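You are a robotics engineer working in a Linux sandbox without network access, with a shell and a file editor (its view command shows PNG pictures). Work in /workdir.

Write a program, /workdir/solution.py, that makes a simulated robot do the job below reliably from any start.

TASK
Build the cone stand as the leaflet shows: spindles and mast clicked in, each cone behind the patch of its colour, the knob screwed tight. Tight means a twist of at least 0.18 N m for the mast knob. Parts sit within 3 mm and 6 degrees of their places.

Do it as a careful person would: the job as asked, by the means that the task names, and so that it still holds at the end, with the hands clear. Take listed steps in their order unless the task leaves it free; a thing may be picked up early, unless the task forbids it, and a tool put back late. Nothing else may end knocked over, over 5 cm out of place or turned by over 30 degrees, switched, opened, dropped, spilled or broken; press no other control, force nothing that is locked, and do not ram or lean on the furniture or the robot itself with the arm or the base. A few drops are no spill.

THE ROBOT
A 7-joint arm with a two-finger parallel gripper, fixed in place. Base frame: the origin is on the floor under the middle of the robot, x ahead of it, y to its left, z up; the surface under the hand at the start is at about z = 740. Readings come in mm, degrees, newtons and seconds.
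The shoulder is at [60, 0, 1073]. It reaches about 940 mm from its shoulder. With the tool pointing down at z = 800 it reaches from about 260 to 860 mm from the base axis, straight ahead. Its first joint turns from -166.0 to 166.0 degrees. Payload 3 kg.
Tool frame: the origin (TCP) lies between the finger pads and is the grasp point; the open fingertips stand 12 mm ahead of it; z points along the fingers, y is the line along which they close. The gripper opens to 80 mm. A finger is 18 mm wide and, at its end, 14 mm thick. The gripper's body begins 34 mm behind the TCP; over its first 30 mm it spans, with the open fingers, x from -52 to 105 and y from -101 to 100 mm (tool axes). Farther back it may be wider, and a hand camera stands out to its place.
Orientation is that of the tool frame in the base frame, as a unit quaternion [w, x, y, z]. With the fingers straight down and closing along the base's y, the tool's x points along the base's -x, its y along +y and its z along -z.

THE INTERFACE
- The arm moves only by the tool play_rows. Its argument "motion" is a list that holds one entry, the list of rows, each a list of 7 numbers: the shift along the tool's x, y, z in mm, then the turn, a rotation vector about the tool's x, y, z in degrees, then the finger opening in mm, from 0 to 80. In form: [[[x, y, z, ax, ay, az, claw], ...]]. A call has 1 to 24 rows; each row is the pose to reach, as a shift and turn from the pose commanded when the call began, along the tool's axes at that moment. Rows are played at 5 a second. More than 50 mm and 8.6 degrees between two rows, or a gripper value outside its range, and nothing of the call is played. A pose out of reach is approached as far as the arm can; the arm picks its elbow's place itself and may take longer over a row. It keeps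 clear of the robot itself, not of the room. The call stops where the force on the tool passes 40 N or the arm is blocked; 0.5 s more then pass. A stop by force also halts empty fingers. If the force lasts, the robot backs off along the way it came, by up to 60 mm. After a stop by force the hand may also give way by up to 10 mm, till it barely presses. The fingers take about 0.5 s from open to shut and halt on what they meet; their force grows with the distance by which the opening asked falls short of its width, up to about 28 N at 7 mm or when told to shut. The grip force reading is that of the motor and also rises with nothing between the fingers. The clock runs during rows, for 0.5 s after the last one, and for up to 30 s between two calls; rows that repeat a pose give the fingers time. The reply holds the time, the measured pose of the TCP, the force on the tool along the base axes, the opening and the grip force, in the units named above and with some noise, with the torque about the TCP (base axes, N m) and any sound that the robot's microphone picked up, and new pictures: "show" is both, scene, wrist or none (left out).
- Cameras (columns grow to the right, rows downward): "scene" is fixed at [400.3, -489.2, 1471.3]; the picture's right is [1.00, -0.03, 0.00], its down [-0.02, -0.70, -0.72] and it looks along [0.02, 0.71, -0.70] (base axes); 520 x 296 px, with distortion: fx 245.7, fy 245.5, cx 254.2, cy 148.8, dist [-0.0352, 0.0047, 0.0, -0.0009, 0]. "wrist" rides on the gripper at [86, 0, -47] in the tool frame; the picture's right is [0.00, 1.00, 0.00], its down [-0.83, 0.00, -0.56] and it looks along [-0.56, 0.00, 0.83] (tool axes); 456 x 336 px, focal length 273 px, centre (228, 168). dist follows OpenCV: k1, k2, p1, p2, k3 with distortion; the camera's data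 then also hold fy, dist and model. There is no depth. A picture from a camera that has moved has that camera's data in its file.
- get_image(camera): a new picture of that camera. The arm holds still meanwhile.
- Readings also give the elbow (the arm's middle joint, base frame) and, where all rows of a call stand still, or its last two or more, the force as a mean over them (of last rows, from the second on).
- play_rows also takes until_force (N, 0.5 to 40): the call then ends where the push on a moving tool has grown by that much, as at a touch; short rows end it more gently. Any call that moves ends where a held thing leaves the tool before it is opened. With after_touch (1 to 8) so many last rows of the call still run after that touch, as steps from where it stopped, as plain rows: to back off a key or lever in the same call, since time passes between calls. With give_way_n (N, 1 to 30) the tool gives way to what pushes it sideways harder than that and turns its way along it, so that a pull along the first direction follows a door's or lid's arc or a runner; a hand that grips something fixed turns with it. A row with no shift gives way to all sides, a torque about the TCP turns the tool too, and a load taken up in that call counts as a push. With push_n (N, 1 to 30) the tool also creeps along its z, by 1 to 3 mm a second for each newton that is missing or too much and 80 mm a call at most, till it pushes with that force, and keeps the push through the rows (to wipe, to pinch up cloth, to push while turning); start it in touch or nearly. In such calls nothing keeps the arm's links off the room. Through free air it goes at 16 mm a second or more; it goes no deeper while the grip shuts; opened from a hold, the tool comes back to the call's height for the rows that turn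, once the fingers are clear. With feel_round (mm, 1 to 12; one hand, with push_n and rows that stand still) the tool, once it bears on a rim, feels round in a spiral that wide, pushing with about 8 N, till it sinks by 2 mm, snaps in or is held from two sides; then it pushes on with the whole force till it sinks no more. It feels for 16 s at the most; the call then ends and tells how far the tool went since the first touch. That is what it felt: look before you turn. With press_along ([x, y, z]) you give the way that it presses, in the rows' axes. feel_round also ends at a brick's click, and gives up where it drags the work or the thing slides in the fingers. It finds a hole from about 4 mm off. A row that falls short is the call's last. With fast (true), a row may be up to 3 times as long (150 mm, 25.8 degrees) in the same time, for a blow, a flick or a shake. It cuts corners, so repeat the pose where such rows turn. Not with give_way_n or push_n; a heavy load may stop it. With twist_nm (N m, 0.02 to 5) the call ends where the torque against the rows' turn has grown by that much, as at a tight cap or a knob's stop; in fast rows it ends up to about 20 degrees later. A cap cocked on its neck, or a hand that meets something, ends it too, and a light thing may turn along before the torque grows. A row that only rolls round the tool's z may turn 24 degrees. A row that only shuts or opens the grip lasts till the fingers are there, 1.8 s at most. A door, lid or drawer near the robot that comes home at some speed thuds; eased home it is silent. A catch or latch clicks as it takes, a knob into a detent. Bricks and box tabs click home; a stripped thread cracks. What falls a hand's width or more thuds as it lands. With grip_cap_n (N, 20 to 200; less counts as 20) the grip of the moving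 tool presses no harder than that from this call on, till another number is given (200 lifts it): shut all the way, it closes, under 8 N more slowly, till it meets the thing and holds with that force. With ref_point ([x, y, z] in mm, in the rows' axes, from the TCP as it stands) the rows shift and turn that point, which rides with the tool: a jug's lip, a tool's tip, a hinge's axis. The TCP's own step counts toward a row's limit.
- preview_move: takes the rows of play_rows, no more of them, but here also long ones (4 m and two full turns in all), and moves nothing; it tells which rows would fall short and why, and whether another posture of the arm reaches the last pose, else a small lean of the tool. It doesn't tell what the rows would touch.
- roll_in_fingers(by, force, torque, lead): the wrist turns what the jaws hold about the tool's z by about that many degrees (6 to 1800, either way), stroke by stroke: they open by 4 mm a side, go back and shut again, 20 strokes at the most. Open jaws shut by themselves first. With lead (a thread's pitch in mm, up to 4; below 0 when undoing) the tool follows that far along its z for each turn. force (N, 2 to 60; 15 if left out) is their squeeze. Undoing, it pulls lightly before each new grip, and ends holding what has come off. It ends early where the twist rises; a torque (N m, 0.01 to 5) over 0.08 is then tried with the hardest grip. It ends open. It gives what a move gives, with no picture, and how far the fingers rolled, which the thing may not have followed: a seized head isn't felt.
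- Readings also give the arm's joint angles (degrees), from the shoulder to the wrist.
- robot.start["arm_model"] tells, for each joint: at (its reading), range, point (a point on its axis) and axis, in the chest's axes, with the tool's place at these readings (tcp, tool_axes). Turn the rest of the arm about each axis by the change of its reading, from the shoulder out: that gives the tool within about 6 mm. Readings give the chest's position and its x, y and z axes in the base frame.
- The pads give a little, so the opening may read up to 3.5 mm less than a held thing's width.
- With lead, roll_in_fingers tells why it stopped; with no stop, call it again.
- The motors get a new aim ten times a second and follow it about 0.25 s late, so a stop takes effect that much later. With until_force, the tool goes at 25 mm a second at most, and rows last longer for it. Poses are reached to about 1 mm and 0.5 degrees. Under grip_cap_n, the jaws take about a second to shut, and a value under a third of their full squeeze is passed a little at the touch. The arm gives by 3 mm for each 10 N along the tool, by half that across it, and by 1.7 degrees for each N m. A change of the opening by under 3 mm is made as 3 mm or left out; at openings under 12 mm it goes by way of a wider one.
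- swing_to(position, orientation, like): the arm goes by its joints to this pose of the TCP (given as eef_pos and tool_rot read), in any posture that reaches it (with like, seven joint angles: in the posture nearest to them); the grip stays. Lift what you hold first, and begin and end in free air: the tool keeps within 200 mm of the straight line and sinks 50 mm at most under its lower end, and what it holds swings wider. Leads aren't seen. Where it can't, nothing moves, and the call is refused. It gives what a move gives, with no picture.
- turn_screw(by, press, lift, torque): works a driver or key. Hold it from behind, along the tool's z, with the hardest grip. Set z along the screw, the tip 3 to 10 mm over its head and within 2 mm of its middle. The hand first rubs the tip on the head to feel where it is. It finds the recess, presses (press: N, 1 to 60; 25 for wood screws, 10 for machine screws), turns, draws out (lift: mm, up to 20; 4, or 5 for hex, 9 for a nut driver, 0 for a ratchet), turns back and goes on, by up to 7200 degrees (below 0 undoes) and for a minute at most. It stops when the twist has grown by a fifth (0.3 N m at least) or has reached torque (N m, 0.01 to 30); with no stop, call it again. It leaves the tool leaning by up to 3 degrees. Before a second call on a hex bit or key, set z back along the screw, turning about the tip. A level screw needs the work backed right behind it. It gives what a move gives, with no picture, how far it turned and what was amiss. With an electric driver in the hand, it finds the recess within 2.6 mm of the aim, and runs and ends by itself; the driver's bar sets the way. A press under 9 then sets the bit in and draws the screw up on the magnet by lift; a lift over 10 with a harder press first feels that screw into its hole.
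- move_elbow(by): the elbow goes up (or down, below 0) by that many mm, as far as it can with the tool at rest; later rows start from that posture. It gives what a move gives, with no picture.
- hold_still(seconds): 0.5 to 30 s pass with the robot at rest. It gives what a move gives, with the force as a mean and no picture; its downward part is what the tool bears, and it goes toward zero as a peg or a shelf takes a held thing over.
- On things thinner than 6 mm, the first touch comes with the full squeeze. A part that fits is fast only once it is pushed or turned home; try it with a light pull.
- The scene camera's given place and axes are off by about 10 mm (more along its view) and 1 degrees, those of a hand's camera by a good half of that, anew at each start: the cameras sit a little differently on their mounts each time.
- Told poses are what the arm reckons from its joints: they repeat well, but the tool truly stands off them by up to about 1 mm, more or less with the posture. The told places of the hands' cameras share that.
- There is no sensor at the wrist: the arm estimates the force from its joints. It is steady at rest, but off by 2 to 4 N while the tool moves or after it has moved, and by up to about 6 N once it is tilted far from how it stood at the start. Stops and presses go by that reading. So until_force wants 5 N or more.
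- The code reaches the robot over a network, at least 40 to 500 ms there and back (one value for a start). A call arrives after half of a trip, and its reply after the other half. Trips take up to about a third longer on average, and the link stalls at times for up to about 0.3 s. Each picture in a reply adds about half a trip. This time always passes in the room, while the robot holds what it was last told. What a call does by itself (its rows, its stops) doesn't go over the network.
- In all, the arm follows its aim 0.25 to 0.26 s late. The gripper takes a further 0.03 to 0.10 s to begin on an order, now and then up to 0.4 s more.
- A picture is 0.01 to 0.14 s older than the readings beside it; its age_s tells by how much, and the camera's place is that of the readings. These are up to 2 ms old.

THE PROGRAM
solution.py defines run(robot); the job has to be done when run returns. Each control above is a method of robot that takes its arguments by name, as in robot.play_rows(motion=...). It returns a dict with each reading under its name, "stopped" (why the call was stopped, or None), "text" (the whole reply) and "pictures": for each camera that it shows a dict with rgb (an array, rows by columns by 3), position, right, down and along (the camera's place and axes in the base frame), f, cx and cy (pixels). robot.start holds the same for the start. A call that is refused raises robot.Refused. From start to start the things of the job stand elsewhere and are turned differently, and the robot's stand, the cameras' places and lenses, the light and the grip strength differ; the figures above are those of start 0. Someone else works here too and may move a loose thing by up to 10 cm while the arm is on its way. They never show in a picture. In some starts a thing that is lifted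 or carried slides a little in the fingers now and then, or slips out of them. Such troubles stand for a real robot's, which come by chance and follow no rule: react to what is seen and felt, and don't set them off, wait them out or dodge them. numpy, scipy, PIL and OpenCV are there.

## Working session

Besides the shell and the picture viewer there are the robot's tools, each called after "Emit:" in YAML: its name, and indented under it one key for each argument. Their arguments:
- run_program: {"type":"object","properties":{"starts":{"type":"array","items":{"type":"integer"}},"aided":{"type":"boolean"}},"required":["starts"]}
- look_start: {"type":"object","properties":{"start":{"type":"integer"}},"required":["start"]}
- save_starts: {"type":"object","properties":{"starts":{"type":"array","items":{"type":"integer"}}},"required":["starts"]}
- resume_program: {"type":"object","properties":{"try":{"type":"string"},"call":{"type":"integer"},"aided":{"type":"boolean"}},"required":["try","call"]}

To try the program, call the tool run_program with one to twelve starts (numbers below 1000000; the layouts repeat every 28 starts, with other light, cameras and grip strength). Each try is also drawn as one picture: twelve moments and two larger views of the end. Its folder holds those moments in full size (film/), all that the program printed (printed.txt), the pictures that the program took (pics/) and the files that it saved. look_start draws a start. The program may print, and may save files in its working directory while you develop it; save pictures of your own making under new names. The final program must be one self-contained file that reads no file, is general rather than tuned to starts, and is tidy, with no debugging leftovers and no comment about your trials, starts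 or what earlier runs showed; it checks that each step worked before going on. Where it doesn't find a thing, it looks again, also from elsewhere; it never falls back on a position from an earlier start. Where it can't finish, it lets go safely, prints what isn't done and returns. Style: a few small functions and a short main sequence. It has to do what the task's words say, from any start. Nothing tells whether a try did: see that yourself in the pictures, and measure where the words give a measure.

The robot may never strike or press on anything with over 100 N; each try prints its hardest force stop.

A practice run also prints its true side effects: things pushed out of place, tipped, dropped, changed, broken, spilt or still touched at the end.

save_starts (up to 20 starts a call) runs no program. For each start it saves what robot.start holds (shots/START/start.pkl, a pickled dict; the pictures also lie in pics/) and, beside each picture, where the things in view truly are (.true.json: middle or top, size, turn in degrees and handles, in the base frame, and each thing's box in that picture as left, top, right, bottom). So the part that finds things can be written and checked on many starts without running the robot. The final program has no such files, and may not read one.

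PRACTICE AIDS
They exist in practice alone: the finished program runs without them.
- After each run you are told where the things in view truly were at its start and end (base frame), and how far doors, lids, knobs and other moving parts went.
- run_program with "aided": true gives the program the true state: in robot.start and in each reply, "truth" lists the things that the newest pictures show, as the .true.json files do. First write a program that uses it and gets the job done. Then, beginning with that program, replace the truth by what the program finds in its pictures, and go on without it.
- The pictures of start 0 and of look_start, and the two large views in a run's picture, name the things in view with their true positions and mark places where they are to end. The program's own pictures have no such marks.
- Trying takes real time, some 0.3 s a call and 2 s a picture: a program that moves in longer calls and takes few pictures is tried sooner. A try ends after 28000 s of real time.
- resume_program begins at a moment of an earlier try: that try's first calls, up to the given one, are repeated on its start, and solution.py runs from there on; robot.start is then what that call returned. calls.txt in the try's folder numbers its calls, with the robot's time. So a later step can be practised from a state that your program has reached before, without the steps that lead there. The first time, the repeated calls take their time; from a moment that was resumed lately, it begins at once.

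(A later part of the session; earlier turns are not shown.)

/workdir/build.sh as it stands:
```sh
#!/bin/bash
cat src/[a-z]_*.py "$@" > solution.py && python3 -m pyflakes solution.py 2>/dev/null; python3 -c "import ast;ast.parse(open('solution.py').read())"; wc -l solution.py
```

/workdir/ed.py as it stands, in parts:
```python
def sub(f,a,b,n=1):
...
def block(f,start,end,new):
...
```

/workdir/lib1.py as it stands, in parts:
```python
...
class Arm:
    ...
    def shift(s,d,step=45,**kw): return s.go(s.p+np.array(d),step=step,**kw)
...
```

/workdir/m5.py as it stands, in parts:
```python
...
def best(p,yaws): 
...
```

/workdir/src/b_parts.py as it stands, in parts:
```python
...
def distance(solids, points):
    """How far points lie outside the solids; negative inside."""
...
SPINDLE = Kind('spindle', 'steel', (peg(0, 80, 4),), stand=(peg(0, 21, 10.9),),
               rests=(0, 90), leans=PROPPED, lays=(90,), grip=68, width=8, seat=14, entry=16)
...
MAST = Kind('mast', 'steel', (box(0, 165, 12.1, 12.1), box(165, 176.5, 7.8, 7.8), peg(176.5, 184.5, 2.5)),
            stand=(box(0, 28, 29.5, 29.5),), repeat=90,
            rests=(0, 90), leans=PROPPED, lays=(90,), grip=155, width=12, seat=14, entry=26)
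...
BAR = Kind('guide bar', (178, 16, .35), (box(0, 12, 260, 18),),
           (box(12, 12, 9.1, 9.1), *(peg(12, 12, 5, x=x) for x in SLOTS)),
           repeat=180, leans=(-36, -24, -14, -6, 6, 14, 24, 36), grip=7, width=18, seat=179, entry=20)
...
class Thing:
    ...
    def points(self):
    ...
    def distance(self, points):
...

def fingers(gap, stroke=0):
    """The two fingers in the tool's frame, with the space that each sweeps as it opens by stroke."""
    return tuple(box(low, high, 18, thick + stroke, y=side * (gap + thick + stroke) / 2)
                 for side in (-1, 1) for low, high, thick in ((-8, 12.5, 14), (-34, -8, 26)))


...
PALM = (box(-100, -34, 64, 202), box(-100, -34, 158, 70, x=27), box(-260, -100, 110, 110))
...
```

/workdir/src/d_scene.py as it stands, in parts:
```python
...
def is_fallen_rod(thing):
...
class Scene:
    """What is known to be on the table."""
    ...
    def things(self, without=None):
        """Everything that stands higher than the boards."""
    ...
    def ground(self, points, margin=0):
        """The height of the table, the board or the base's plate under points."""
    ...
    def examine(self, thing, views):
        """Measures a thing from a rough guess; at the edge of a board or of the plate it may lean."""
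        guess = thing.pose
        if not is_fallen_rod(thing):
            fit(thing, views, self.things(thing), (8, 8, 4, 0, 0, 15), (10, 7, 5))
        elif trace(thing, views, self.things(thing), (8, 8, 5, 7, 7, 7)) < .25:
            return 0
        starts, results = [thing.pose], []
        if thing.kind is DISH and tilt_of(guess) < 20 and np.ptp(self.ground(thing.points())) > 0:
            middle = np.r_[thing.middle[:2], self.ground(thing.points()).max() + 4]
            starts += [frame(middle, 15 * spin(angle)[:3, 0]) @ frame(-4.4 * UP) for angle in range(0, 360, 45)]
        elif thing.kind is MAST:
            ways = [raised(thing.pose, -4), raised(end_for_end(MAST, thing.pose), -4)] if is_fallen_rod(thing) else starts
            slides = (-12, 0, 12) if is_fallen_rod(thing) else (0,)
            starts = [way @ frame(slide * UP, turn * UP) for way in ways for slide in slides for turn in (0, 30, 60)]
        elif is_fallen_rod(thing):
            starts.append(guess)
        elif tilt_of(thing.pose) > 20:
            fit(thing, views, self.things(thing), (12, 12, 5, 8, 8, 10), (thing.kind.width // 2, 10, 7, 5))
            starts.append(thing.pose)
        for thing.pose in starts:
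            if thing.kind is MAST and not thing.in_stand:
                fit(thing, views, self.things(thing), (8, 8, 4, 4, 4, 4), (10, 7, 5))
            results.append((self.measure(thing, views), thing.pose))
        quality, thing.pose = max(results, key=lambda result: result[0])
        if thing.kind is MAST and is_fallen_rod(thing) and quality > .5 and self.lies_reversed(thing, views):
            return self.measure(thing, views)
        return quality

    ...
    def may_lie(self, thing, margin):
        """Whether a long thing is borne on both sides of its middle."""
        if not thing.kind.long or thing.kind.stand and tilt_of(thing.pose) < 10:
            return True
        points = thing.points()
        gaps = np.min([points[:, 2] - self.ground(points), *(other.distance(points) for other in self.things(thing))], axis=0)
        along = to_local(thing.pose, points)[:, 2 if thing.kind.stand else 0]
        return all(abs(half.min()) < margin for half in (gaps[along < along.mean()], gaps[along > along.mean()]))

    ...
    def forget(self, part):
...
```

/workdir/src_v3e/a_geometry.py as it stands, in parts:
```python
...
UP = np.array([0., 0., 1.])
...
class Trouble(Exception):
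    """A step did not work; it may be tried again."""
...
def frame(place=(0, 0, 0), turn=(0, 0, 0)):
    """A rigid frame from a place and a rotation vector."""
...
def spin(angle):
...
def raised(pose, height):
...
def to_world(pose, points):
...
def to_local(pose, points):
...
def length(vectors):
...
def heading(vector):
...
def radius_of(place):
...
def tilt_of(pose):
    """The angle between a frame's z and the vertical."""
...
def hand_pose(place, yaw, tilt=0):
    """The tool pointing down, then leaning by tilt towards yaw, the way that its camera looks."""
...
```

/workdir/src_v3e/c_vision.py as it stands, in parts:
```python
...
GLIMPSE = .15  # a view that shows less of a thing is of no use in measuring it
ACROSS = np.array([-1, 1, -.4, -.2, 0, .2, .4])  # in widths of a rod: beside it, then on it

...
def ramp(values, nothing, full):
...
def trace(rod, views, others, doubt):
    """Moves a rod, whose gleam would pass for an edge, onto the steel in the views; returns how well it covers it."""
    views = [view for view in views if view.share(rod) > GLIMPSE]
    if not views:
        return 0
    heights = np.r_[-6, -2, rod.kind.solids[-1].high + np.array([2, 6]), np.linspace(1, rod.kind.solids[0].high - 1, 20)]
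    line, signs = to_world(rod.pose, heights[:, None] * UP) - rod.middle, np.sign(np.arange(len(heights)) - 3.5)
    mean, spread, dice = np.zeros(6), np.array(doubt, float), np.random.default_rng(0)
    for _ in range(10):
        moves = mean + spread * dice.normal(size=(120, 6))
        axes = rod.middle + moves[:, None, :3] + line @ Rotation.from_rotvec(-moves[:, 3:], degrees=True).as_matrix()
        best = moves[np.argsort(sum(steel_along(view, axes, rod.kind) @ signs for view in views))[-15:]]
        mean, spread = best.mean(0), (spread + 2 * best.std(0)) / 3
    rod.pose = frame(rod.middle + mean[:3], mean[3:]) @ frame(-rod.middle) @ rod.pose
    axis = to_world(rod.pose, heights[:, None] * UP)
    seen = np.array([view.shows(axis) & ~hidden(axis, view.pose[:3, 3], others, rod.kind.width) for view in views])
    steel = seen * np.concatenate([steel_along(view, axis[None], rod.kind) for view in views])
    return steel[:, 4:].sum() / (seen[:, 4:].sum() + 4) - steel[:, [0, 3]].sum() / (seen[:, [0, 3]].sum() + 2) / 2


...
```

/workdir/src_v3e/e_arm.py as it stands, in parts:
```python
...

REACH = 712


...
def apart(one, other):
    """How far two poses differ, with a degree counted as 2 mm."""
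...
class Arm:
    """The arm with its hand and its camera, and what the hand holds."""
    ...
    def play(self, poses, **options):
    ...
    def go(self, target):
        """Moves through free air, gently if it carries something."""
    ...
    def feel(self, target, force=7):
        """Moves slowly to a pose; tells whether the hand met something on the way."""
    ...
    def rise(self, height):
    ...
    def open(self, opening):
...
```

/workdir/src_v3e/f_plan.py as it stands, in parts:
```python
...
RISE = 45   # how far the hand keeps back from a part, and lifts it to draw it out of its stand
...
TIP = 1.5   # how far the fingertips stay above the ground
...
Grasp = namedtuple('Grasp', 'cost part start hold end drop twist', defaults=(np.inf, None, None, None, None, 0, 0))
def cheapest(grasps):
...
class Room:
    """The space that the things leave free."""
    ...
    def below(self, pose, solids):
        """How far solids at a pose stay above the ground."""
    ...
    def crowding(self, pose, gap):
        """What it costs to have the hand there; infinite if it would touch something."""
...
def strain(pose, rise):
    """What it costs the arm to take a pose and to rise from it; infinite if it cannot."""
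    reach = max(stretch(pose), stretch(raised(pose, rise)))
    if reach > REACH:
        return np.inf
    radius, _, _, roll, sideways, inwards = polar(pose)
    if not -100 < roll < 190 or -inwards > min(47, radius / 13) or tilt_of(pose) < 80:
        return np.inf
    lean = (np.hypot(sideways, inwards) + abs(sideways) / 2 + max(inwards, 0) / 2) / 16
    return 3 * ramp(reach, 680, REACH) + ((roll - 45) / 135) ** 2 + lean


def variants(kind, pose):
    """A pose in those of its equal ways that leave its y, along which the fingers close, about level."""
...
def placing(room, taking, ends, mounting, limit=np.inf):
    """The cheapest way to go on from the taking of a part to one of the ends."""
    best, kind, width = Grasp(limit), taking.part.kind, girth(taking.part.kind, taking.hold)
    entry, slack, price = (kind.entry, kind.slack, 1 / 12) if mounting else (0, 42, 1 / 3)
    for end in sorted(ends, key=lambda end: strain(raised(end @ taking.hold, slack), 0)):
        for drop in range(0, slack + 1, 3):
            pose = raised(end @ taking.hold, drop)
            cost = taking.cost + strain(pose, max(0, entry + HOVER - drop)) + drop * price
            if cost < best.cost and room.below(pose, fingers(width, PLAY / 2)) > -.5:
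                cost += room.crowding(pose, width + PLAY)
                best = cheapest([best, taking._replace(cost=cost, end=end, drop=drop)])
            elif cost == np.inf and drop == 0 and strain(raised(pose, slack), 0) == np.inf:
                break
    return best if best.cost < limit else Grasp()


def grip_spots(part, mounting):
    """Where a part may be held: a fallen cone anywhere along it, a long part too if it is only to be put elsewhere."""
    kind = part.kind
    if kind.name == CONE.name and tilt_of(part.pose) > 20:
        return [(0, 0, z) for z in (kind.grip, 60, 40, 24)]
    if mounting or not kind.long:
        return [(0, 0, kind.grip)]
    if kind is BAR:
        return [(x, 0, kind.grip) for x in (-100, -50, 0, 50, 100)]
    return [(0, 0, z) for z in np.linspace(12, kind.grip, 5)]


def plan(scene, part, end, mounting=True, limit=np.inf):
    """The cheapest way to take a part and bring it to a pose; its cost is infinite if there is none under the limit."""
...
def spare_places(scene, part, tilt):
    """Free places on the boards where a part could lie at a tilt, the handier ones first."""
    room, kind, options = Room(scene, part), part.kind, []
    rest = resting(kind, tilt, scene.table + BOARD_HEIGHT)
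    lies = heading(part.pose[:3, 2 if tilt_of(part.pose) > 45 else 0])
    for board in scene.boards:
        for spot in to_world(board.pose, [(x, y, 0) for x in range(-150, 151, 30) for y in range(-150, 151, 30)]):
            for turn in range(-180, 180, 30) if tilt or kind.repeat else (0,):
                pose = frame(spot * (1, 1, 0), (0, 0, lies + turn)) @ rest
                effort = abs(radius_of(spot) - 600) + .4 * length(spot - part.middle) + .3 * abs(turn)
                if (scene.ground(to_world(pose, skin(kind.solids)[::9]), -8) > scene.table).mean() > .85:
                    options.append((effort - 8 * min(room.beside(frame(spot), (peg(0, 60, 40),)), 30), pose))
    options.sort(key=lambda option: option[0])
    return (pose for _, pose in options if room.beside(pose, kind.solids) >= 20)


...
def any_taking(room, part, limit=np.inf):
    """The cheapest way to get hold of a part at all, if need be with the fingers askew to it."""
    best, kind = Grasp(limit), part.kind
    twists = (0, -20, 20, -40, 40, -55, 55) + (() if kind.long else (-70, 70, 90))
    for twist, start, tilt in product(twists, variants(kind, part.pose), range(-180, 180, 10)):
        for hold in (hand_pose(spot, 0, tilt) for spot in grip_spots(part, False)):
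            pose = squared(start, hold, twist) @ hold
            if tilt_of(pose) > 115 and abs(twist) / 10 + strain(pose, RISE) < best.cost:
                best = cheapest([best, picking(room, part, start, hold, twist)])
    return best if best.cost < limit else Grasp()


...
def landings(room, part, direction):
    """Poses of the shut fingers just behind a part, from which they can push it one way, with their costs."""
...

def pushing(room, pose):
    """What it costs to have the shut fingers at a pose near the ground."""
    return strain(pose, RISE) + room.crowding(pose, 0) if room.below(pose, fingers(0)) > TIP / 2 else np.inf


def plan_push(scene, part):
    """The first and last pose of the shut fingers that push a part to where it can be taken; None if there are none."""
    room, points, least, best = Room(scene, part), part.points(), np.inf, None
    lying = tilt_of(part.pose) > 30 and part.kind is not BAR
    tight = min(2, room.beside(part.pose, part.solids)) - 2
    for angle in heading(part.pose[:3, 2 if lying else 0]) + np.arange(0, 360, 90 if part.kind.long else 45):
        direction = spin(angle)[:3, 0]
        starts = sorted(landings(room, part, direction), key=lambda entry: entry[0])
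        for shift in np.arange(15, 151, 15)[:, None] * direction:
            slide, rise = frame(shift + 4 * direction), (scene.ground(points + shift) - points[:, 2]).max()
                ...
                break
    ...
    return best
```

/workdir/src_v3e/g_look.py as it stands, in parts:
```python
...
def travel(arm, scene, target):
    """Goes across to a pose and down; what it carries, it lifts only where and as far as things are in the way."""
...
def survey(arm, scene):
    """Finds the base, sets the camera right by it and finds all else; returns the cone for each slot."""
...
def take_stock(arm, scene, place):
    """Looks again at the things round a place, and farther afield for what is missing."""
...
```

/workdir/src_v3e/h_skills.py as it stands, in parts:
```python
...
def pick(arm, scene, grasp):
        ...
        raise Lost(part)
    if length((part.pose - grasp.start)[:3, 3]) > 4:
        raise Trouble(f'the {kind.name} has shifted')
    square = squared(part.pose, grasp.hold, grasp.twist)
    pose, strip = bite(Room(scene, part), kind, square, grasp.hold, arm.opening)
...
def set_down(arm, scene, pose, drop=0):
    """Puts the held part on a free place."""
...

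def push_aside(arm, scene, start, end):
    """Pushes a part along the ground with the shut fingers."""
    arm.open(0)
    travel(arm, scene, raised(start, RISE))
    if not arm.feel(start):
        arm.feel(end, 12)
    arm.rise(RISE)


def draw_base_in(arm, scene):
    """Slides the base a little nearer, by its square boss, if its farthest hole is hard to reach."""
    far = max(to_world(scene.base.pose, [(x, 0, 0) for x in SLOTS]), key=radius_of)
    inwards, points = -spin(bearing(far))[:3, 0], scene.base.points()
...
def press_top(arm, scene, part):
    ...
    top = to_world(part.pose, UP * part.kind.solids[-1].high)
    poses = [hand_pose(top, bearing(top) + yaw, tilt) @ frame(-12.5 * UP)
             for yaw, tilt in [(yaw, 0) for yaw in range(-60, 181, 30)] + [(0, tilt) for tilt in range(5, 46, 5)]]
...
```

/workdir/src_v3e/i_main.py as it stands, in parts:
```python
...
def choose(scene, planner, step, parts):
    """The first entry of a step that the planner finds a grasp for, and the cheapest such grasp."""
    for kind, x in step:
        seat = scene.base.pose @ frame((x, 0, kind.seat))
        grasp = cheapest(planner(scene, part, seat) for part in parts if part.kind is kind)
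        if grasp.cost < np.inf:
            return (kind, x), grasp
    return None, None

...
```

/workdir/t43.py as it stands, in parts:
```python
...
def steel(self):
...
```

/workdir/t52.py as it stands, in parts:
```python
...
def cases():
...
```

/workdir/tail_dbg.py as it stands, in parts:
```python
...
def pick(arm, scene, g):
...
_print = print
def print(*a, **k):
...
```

```bash
cd /workdir && export OMP_NUM_THREADS=1 && python3 - <<'P'
from ed import *
# reach
sub('e_arm.py',"REACH = 712\n","REACH = 712       # how far the wrist goes from the shoulder with ease\nFULL_REACH = 718  # and at a pinch\n")
sub('f_plan.py',"    if reach > REACH:\n","    if reach > FULL_REACH:\n")
sub('f_plan.py',"    return 3 * ramp(reach, 680, REACH) + ((roll - 45) / 135) ** 2 + lean","    return np.interp(reach, (680, REACH, FULL_REACH), (0, 3, 9)) + ((roll - 45) / 135) ** 2 + lean")
sub('f_plan.py',"np.linspace(12, kind.grip, 5)","np.linspace(8, kind.grip, 5)")
sub('f_plan.py',"variants(kind, part.pose), range(-180, 180, 10)):","variants(kind, part.pose), range(-180, 180, 5)):")
sub('f_plan.py',"np.arange(15, 151, 15)[:, None]","np.arange(15, 331, 15)[:, None]")
# pick
sub('h_skills.py','''    if length((part.pose - grasp.start)[:3, 3]) > 4:
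        raise Trouble(f'the {kind.name} has shifted')
''','''    shift = to_local(grasp.start, part.middle) - to_local(part.pose, part.middle)
    if kind is SPINDLE and is_fallen_rod(part):  # one view tells little of where it lies along its length
        part.pose, shift[2] = part.pose @ frame(-shift[2] * UP), shift[2] / 2
    if length(shift) > 5:
        raise Trouble(f'the {kind.name} has shifted')
''')
# trace
sub('c_vision.py',"    return steel[:, 4:].sum() / (seen[:, 4:].sum() + 4) - steel[:, [0, 3]].sum() / (seen[:, [0, 3]].sum() + 2) / 2",
"    on, beyond = steel[:, 4:].sum() / (seen[:, 4:].sum() + 4), steel[:, [0, 3]].sum() / (seen[:, [0, 3]].sum() + 2)\n    return (on - beyond / 2) / STEELY")
sub('c_vision.py',"ACROSS = ","STEELY = .78   # how much a rod that is really there looks like steel\nACROSS = ")
sub('d_scene.py',"(8, 8, 5, 7, 7, 7)) < .25:","(8, 8, 5, 7, 7, 7)) < .3:")
# may_lie
sub('d_scene.py',"gaps = np.min([points[:, 2] - self.ground(points), *(other.distance(points) for other in self.things(thing))], axis=0)",
"gaps = [other.distance(points) for other in self.boards + self.things(thing)]\n        gaps = np.min([points[:, 2] - self.ground(points, -3), *gaps], axis=0)")
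# nearest first
sub('f_plan.py',"    return best if best.cost < limit else Grasp()\n\n\ndef spare_places","    return best if best.cost < limit else Grasp()\n\n\ndef spare_places")
sub('i_main.py','''        grasp = cheapest(planner(scene, part, seat) for part in parts if part.kind is kind)
        if grasp.cost < np.inf:
            return (kind, x), grasp
''','''        grasps = [planner(scene, part, seat) for part in parts if part.kind is kind]
        grasps = [grasp._replace(cost=grasp.cost + length(grasp.part.middle - seat[:3, 3]) / 40) for grasp in grasps if grasp.part]
        if grasps:
            return (kind, x), cheapest(grasps)
''')
sub('i_main.py',"and the cheapest such grasp.","and the best: cheap, and with a short way to go.")
P
python3 t26.py m31 m52 c51 s38 m6 m13 s10 s15 s4
cat > t64.py <<'P'
from t52 import *
bad=0
for j,(c,V,sc,t) in enumerate(cases()):
    t.pose=frame((2,-2,1))@t.pose
    q=sc.examine(t,V); d=t.middle-c['truth']['centre']; ok=sc.may_lie(t,4)
    if q<.62 or not ok or length(d)>3: print(j,c['run'],c['k'],f"q{q:.2f}",d.round(0),round(tilt_of(t.pose)),c['truth']['tilt'],ok,sc.may_lie(t,6),flush=True)
P
python3 t64.py
```

```text
m31 ['plan 26 z8 tw0 lean10 op24 T90 (8s)']
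m52 ['NO PUSH']
c51 ['NO PUSH']
s38 ['NO PUSH']
m6 ['plan 13 z81 tw55 lean9 op72 T90 (12s)']
m13 ['NO PUSH']
s10 ['plan 9 z68 tw55 lean5 op59 T90 (62s)']
s15 ['plan 33 z8 tw0 lean50 op20 T90 (47s)']
s4 ['NO PUSH']
5 020_start15 49 q0.95 [-0.  1.  3.] 103 99 True True
7 020_start15 53 q1.04 [-1.  0.  3.] 99 99 True True
49 022_start35 48 q0.68 [ 2. -2.  2.] 67 74 True True
70 022_start47 47 q0.55 [-1.  1.  1.] 90 90 True True
71 022_start47 261 q0.00 [ 3. -2. -1.] 93 90 False True
77 022_start51 73 q0.76 [ 1. -4.  0.] 73 77 True True
78 022_start54 40 q1.00 [ 2. -4.  1.] 90 90 True True
```

```bash
cd /workdir && export OMP_NUM_THREADS=1 && cp -r src src_v3f && python3 - <<'P'
from ed import *
block('f_plan.py','def pushing(room','def plan_push','''def perches(room, part):
    """Poses of the shut fingers on top of a fallen rod, from which they can drag it, with their costs."""
    points = part.points()
    for spot, yaw, tilt in product(grip_spots(part, False), range(0, 360, 30), range(-30, 31, 10)):
        over = hand_pose(to_world(part.pose, spot), yaw, tilt) @ frame(-FINGERTIP * UP)
        above = (raised(over, height) for height in range(200))
        pose = next(pose for pose in above if distance(fingers(0) + PALM, to_local(pose, points)).min() > 0)
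        if distance(PALM, to_local(pose, points)).min() > 5:
            yield 4 + pushing(room, pose) + room.crowding(raised(pose, RISE / 2), 0), raised(pose, -4)


def pushing(room, pose):
    """What it costs to have the shut fingers at a pose near the ground."""
    return strain(pose, RISE) + room.crowding(pose, 0) if room.below(pose, fingers(0)) > TIP / 2 else np.inf


def nudges(room, part):
    """The ways in which a part may be pushed or dragged, each with the poses that the fingers may start from."""
    along = heading(part.pose[:3, 2 if tilt_of(part.pose) > 30 and part.kind is not BAR else 0])
    for turn in range(0, 360, 90 if part.kind.long else 45):
        direction = spin(along + turn)[:3, 0]
        yield direction, list(landings(room, part, direction))
    tops = list(perches(room, part)) if is_fallen_rod(part) else []
    for turn in (0, 20, -20, 180, 160, -160):
        yield spin(along + turn)[:3, 0], tops


''')
sub('f_plan.py','''    lying = tilt_of(part.pose) > 30 and part.kind is not BAR
''','')
sub('f_plan.py','''    for angle in heading(part.pose[:3, 2 if lying else 0]) + np.arange(0, 360, 90 if part.kind.long else 45):
        direction = spin(angle)[:3, 0]
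        starts = sorted(landings(room, part, direction), key=lambda entry: entry[0])
''','''    for direction, starts in nudges(room, part):
        starts = sorted(starts, key=lambda entry: entry[0])
''')
sub('f_plan.py',"that push a part to","that slide a part to")
sub('b_parts.py',"def fingers(gap","FINGERTIP = 12.5\n\n\ndef fingers(gap")
sub('b_parts.py',"(-8, 12.5, 14)","(-8, FINGERTIP, 14)")
sub('h_skills.py',"frame(-12.5 * UP)","frame(-FINGERTIP * UP)")
block('h_skills.py','def push_aside','def draw_base_in','''def push_aside(arm, scene, start, end):
    """Slides a part along the ground with the shut fingers, behind it or pressed on top of it."""
    arm.open(0)
    travel(arm, scene, raised(start, RISE))
    if arm.feel(start) and apart(arm.pose, start) < 12:
        arm.play([raised(arm.pose, -2.5)] * 2)
    if apart(arm.pose, start) < 12:
        arm.feel(end @ np.linalg.inv(start) @ arm.pose, 12)
    arm.rise(RISE)


''')
P
python3 t26.py m52 s38 m13 s4 m39
```

```text
m52 ['push [-229. -243.] lean10 roll71 (32s)', 'plan 18 z81 tw0 lean2 op25 T90 (9s)']
s38 ['push [-19.  -4.] lean0 roll7 (21s)', 'plan 9 z53 tw55 lean0 op61 T90 (38s)']
m13 ['push [-14.  47.] lean10 roll170 (22s)', 'plan 10 z8 tw-20 lean1 op31 T90 (20s)']
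s4 ['NO PUSH']
m39 ['NO PUSH']
```

```bash
cd /workdir && cat > tail_drag.py <<'P'


def _run(robot):
    scene = Scene(); arm = Arm(robot, scene.camera); survey(arm, scene)
    for kind in (SPINDLE, MAST):
        part = min((p for p in scene.loose if p.kind is kind), key=lambda p: radius_of(p.middle))
        g = next(g for g in (plan(scene, part, pose, False) for pose in islice(spare_places(scene, part, 90), 0, 400, 3)) if g.part)
        pick(arm, scene, g); set_down(arm, scene, g.end, g.drop); take_stock(arm, scene, part.middle)
        for turn, lean in ((0, 0), (200, 20), (-20, 30)):
            part = next(p for p in scene.loose if p.kind is kind and is_fallen_rod(p)); room = Room(scene, part)
            d = 60 * spin(heading(part.pose[:3, 2]) + turn)[:3, 0]; before = part.pose
            c, start = min(((c + abs(180 - tilt_of(p) - lean) + pushing(room, frame(d) @ p) - (p[:3, 3] @ d) / 3000, p) for c, p in perches(room, part)), key=lambda e: e[0])
            m = part.middle; push_aside(arm, scene, start, frame(d) @ start); scene.forget(part); take_stock(arm, scene, arm.pose[:3, 3])
            part = next(p for p in scene.loose if p.kind is kind and is_fallen_rod(p))
            _print(kind.name, turn, lean, 'asked', d[:2], 'got', (part.middle - m)[:2], 'turned', round(heading(part.pose[:3, 2]) - heading(before[:3, 2])))
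P
./build.sh tail_dbg.py tail_drag.py
```

```text
1837 solution.py
```

Emit:
run_program:
  starts: [1,10]
  aided: true

```text
start 1: the program crashed; ended at 618 s after 258 calls; force stops 0; side effects: none; picture: runs/024_start1/film.png
truly, at the start (base frame, mm): cone stand base middle [607.0, 258.0, 760.0], turned -118.0 degrees; cone dish middle [211.0, 527.0, 750.0], turned 40.0 degrees; cone holder middle [412.0, 550.0, 765.0], turned -139.0 degrees; overlock cone middle [743.0, 153.0, 798.0], turned -43.0 degrees; cone dish middle [255.0, 357.0, 752.0], turned 101.0 degrees; cone holder middle [360.0, 535.0, 765.0], turned -132.0 degrees; overlock cone middle [675.0, 80.0, 798.0], turned -43.0 degrees; cone dish middle [299.0, 504.0, 752.0], turned -45.0 degrees; cone holder middle [242.0, 463.0, 765.0], turned -150.0 degrees; overlock cone middle [809.0, 92.0, 798.0], turned -43.0 degrees; cone dish middle [382.0, 350.0, 750.0], turned 45.0 degrees; cone holder middle [467.0, 488.0, 765.0], turned -7.0 degrees; overlock cone middle [756.0, 30.0, 798.0], turned 82.0 degrees; thread guide bar middle [827.0, 0.0, 754.0], turned 47.0 degrees; square mast middle [826.0, 176.0, 840.0], turned -43.0 degrees; mast knob middle [659.0, -5.0, 758.0], turned -43.0 degrees
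truly, at the end (base frame, mm): cone stand base middle [607.0, 258.0, 760.0], turned -118.0 degrees; cone dish middle [211.0, 527.0, 750.0], turned 40.0 degrees; cone holder middle [412.0, 550.0, 765.0], turned -139.0 degrees; overlock cone middle [743.0, 153.0, 798.0], turned -43.0 degrees; cone dish middle [255.0, 357.0, 752.0], turned 102.0 degrees; cone holder middle [359.0, 546.0, 765.0], turned -119.0 degrees; overlock cone middle [675.0, 80.0, 798.0], turned -43.0 degrees; cone dish middle [299.0, 504.0, 752.0], turned -45.0 degrees; cone holder middle [242.0, 463.0, 765.0], turned -150.0 degrees; overlock cone middle [809.0, 92.0, 798.0], turned -43.0 degrees; cone dish middle [382.0, 350.0, 750.0], turned 45.0 degrees; cone holder middle [467.0, 488.0, 765.0], turned -7.0 degrees; overlock cone middle [756.0, 30.0, 798.0], turned 82.0 degrees; thread guide bar middle [827.0, 0.0, 754.0], turned 47.0 degrees; spindle middle [397.0, 521.0, 752.0], turned 34.0 degrees; square mast middle [818.0, 177.0, 782.0], turned 47.0 degrees
spindle 0 0 asked [-33.2  49.9] got [-30.9  49.3] turned 0
spindle 200 20 asked [ 48.2 -35.7] got [ 48.7 -35.7] turned 0
spindle -20 30 asked [-13.8  58.4] got [-16.1  55.6] turned 1
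mast 0 0 asked [-43.7  41.1] got [-0.1 -0.1] turned 0
Traceback (most recent call last):
  File "solution.py", line 1821, in run
    try: _run(robot)
         ~~~~^^^^^^^
  File "solution.py", line 1835, in _run
    m = part.middle; push_aside(arm, scene, start, frame(d) @ start); scene.forget(part); take_stock(arm, scene, arm.pose[:3, 3])
                     ~~~~~~~~~~^^^^^^^^^^^^^^^^^^^^^^^^^^^^^^^^^^^^^
  File "solution.py", line 1803, in push_aside
    ev('PUSH ASIDE ##', a[:3, 3], b[:3, 3], polar(a)); _push_aside(arm, scene, a, b)
                                                       ~~~~~~~~~~~^^^^^^^^^^^^^^^^^^
  File "solution.py", line 1454, in push_aside
    travel(arm, scene, raised(start, RISE))
    ~~~~~~^^^^^^^^^^^^^^^^^^^^^^^^^^^^^^^^^
  File "solution.py", line 1296, in travel
    arm.go(target)
    ~~~~~~^^^^^^^^
  File "solution.py", line 930, in go
    raise Trouble('the arm does not get there')
<run_path>.Trouble: the arm does not get there

start 10: the program crashed; ended at 808 s after 336 calls; force stops 0; side effects: none; picture: runs/024_start10/film.png
truly, at the start (base frame, mm): cone stand base middle [688.0, 163.0, 760.0], turned 47.0 degrees; cone dish middle [224.0, 354.0, 752.0], turned 13.0 degrees; cone holder middle [354.0, 501.0, 765.0], turned 160.0 degrees; overlock cone middle [773.0, 62.0, 798.0], turned -40.0 degrees; cone dish middle [387.0, 235.0, 752.0], turned -10.0 degrees; cone holder middle [414.0, 463.0, 765.0], turned 93.0 degrees; overlock cone middle [708.0, -14.0, 798.0], turned -40.0 degrees; cone dish middle [318.0, 413.0, 752.0], turned 22.0 degrees; cone holder middle [351.0, 324.0, 765.0], turned 33.0 degrees; overlock cone middle [841.0, 4.0, 798.0], turned -40.0 degrees; cone dish middle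 [462.0, 296.0, 752.0], turned -71.0 degrees; cone holder middle [403.0, 347.0, 765.0], turned -16.0 degrees; overlock cone middle [777.0, -72.0, 798.0], turned -40.0 degrees; thread guide bar middle [863.0, -86.0, 754.0], turned 50.0 degrees; spindle middle [412.0, 525.0, 788.0], turned -43.0 degrees; spindle middle [453.0, 487.0, 788.0], turned -43.0 degrees
truly, at the end (base frame, mm): cone stand base middle [688.0, 163.0, 760.0], turned 47.0 degrees; cone dish middle [224.0, 354.0, 752.0], turned 13.0 degrees; cone holder middle [354.0, 501.0, 765.0], turned 160.0 degrees; overlock cone middle [773.0, 62.0, 798.0], turned -40.0 degrees; cone dish middle [387.0, 235.0, 752.0], turned -10.0 degrees; cone holder middle [414.0, 463.0, 765.0], turned 93.0 degrees; overlock cone middle [708.0, -14.0, 798.0], turned -40.0 degrees; cone dish middle [318.0, 414.0, 752.0], turned 22.0 degrees; cone holder middle [351.0, 324.0, 765.0], turned 33.0 degrees; overlock cone middle [841.0, 4.0, 798.0], turned -40.0 degrees; cone dish middle [462.0, 296.0, 752.0], turned -71.0 degrees; cone holder middle [403.0, 347.0, 765.0], turned -16.0 degrees; overlock cone middle [777.0, -72.0, 798.0], turned -40.0 degrees; thread guide bar middle [863.0, -86.0, 754.0], turned 50.0 degrees; spindle middle [412.0, 526.0, 788.0], turned -43.0 degrees; spindle middle [453.0, 487.0, 788.0], turned -43.0 degrees
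spindle 0 0 asked [-41.6  43.2] got [-41.4  43.1] turned 0
spindle 200 20 asked [ 53.9 -26.4] got [ 0.5 -0.3] turned -1
spindle -20 30 asked [-23.7  55.1] got [-0.3  0. ] turned 1
mast 0 0 asked [-45.8  38.7] got [-0.3  0.2] turned 1
Traceback (most recent call last):
  File "solution.py", line 1821, in run
    try: _run(robot)
         ~~~~^^^^^^^
  File "solution.py", line 1835, in _run
    m = part.middle; push_aside(arm, scene, start, frame(d) @ start); scene.forget(part); take_stock(arm, scene, arm.pose[:3, 3])
                     ~~~~~~~~~~^^^^^^^^^^^^^^^^^^^^^^^^^^^^^^^^^^^^^
  File "solution.py", line 1803, in push_aside
    ev('PUSH ASIDE ##', a[:3, 3], b[:3, 3], polar(a)); _push_aside(arm, scene, a, b)
                                                       ~~~~~~~~~~~^^^^^^^^^^^^^^^^^^
  File "solution.py", line 1454, in push_aside
    travel(arm, scene, raised(start, RISE))
    ~~~~~~^^^^^^^^^^^^^^^^^^^^^^^^^^^^^^^^^
  File "solution.py", line 1296, in travel
    arm.go(target)
    ~~~~~~^^^^^^^^
  File "solution.py", line 930, in go
    raise Trouble('the arm does not get there')
<run_path>.Trouble: the arm does not get there
```

```bash
cd /workdir && for s in 1 10; do grep -E "PUSH|touch|MAST|SPINDLE|close|blocked|passed" runs/024_start$s/ev.txt | sed 's/  */ /g; s/; the commanded pose now lies on the//' | cut -c1-170; echo; done
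```

```text
[57] SPINDLE t=101.5 at[493.9 518. 788.7] T0>90 c19.5 lean60/30 r676/-90>549/74 s628/459 d18 tw0 q3=-38.5
[95] close spindle #30 q0.88 [395.7 454.2 752.6] T90
[95] PUSH ASIDE ## [396.8 452.5 765.1] [363.6 502.5 765.1] [564.1 53.3 765.1 36.7 0. -0. ]
[100] stopped in row 21: touch [397.4, 452.1, 768.3] F [0.2, 2.3, 0.2] gap 0.0
[125] close spindle #38 q0.83 [364.9 503.5 752.2] T90
[125] PUSH ASIDE ## [378.8 474.7 765. ] [427.1 439. 765. ] [571.8 56.1 765. 153.9 -8.8 -18. ]
[129] stopped in row 21: touch [379.2, 474.9, 768.7] F [-1.9, 0.8, -1.1] gap 0.0
[157] close spindle #46 q0.90 [413.6 467.8 752.8] T90
[157] PUSH ASIDE ## [419.8 448.1 767.6] [406. 506.5 767.6] [574.7 51.2 767.6 188.8 4.6 -29.7]
[185] close spindle #54 q0.87 [397.5 523.3 752.9] T90
[185] MAST t=445.3 at[825.9 176.8 840.8] T0>90 c13.2 lean40/50 r786/34>745/120 s605/623 d9 tw0 q3=30.0
[209] stopped in row 15: touch [771.5, 220.8, 781.1] F [1.2, 1.0, 0.9] gap 11.9
[222] PUSH ASIDE ## [771.1 222.3 799.4] [727.4 263.4 799.4] [745.1 17.4 799.4 -77.4 -9.8 -2.2]
[249] close mast #68 q0.83 [817.9 177.4 783. ] T90
[249] PUSH ASIDE ## [885.6 119.8 799.7] [940.8 96.2 799.7] [834.2 8.3 799.7 -8.3 4.3 29.7]

[62] SPINDLE t=110.7 at[494.2 448.4 788.9] T0>90 c15.6 lean40/50 r624/-1>565/-85 s451/537 d12 tw0 q3=-26.1
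[104] close spindle #31 q0.99 [470.6 378.1 753.1] T90
[104] PUSH ASIDE ## [492.8 355. 765.6] [451.2 398.2 765.6] [559.8 39.4 765.6 20.6 0. -0. ]
[108] stopped in row 22: touch [492.9, 355.1, 767.8] F [0.8, 1.5, 0.5] gap 0.0
[131] close spindle #39 q0.98 [429.2 421.1 753.2] T90
[131] PUSH ASIDE ## [457.6 398.1 768. ] [511.5 371.6 768. ] [562.6 45. 768. -45. 21.2 21.2]
[137] stopped in row 13: touch [457.5, 398.9, 791.4] F [0.3, -1.6, 2.4] gap 0.0
[161] close spindle #47 q0.96 [429.7 420.8 753.7] T90
[161] PUSH ASIDE ## [457.9 397.6 768.5] [434.2 452.7 768.5] [562.5 45. 768.5 -45. 21.2 21.2]
[167] stopped in row 12: touch [458.1, 398.5, 792.4] F [-0.8, -0.9, 2.0] gap 0.0
[189] close spindle #55 q0.99 [429.5 420.9 753.1] T90
[189] MAST t=442.2 at[854. 88.4 841.2] T0>90 c16.5 lean45/45 r799/43>749/130 s624/608 d18 tw0 q3=22.8
[213] stopped in row 16: touch [797.9, 128.5, 782.3] F [1.1, -0.6, 1.2] gap 12.0
[227] PUSH ASIDE ## [798.6 132.1 798.7] [752.7 170.8 798.7] [750.3 10.1 798.7 79.9 -19.7 3.5]
[327] close mast #93 q0.89 [846.2 87.6 782.6] T90
[327] PUSH ASIDE ## [917.6 34.1 799.2] [974.2 14.2 799.2] [858.3 2.3 799.2 -2.3 1.2 30. ]
```

View /workdir/runs/024_start10/film.png

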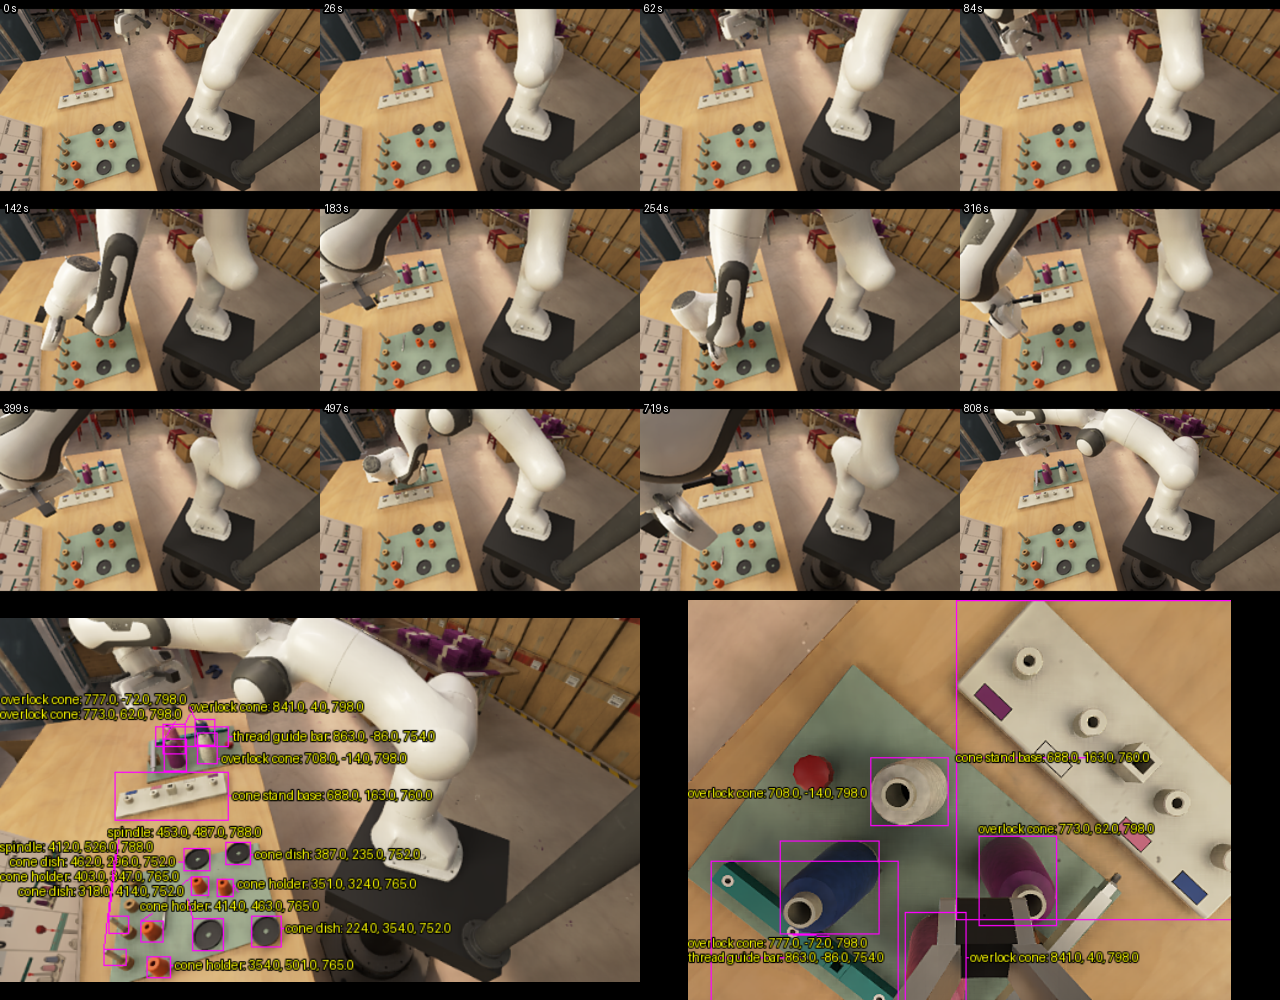

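```bash
cd /workdir && export OMP_NUM_THREADS=1 && python3 - <<'P'
from ed import *
sub('f_plan.py',"    room, kind, options = Room(scene, part), part.kind, []","    room, kind, options = Room(scene, None if part.in_stand else part), part.kind, []")
P
cat > cfg.py <<'P'
DROPS = {'spindle': .3, 'dish': .12, 'holder': .2, 'cone': .25, 'mast': .6, 'guide bar': .3, 'knob': .4}
MOST = {}
RETRIES = 8
P
(python3 mock2.py 7 2>&1 | tail -n 3; python3 mock2.py 14 2>&1 | tail -n 3) & (python3 mock2.py 22 2>&1 | tail -n 3; python3 t41.py | tail -n 1); wait; ./build.sh tail_dbg.py tail_drop.py cfg.py
```

```text
    d=pickle.load(open(f'scenes/{s}.pkl','rb')); sc=Scene()
                  ~~~~^^^^^^^^^^^^^^^^^^^^^^^^
FileNotFoundError: [Errno 2] No such file or directory: 'scenes/7.pkl'
   plan knob 1 0 7.3 0 0 s
The cone stand is built.
22 424 calls 879 s sim 54 s cpu
   plan knob 1 0 8.9 0 0 s
The cone stand is built.
14 423 calls 849 s sim 53 s cpu
[(0.45, 51), (0.34, 39), (0.27, 29), (0.0, 120), (0.0, 118), (0.0, 117)]
1856 solution.py
```

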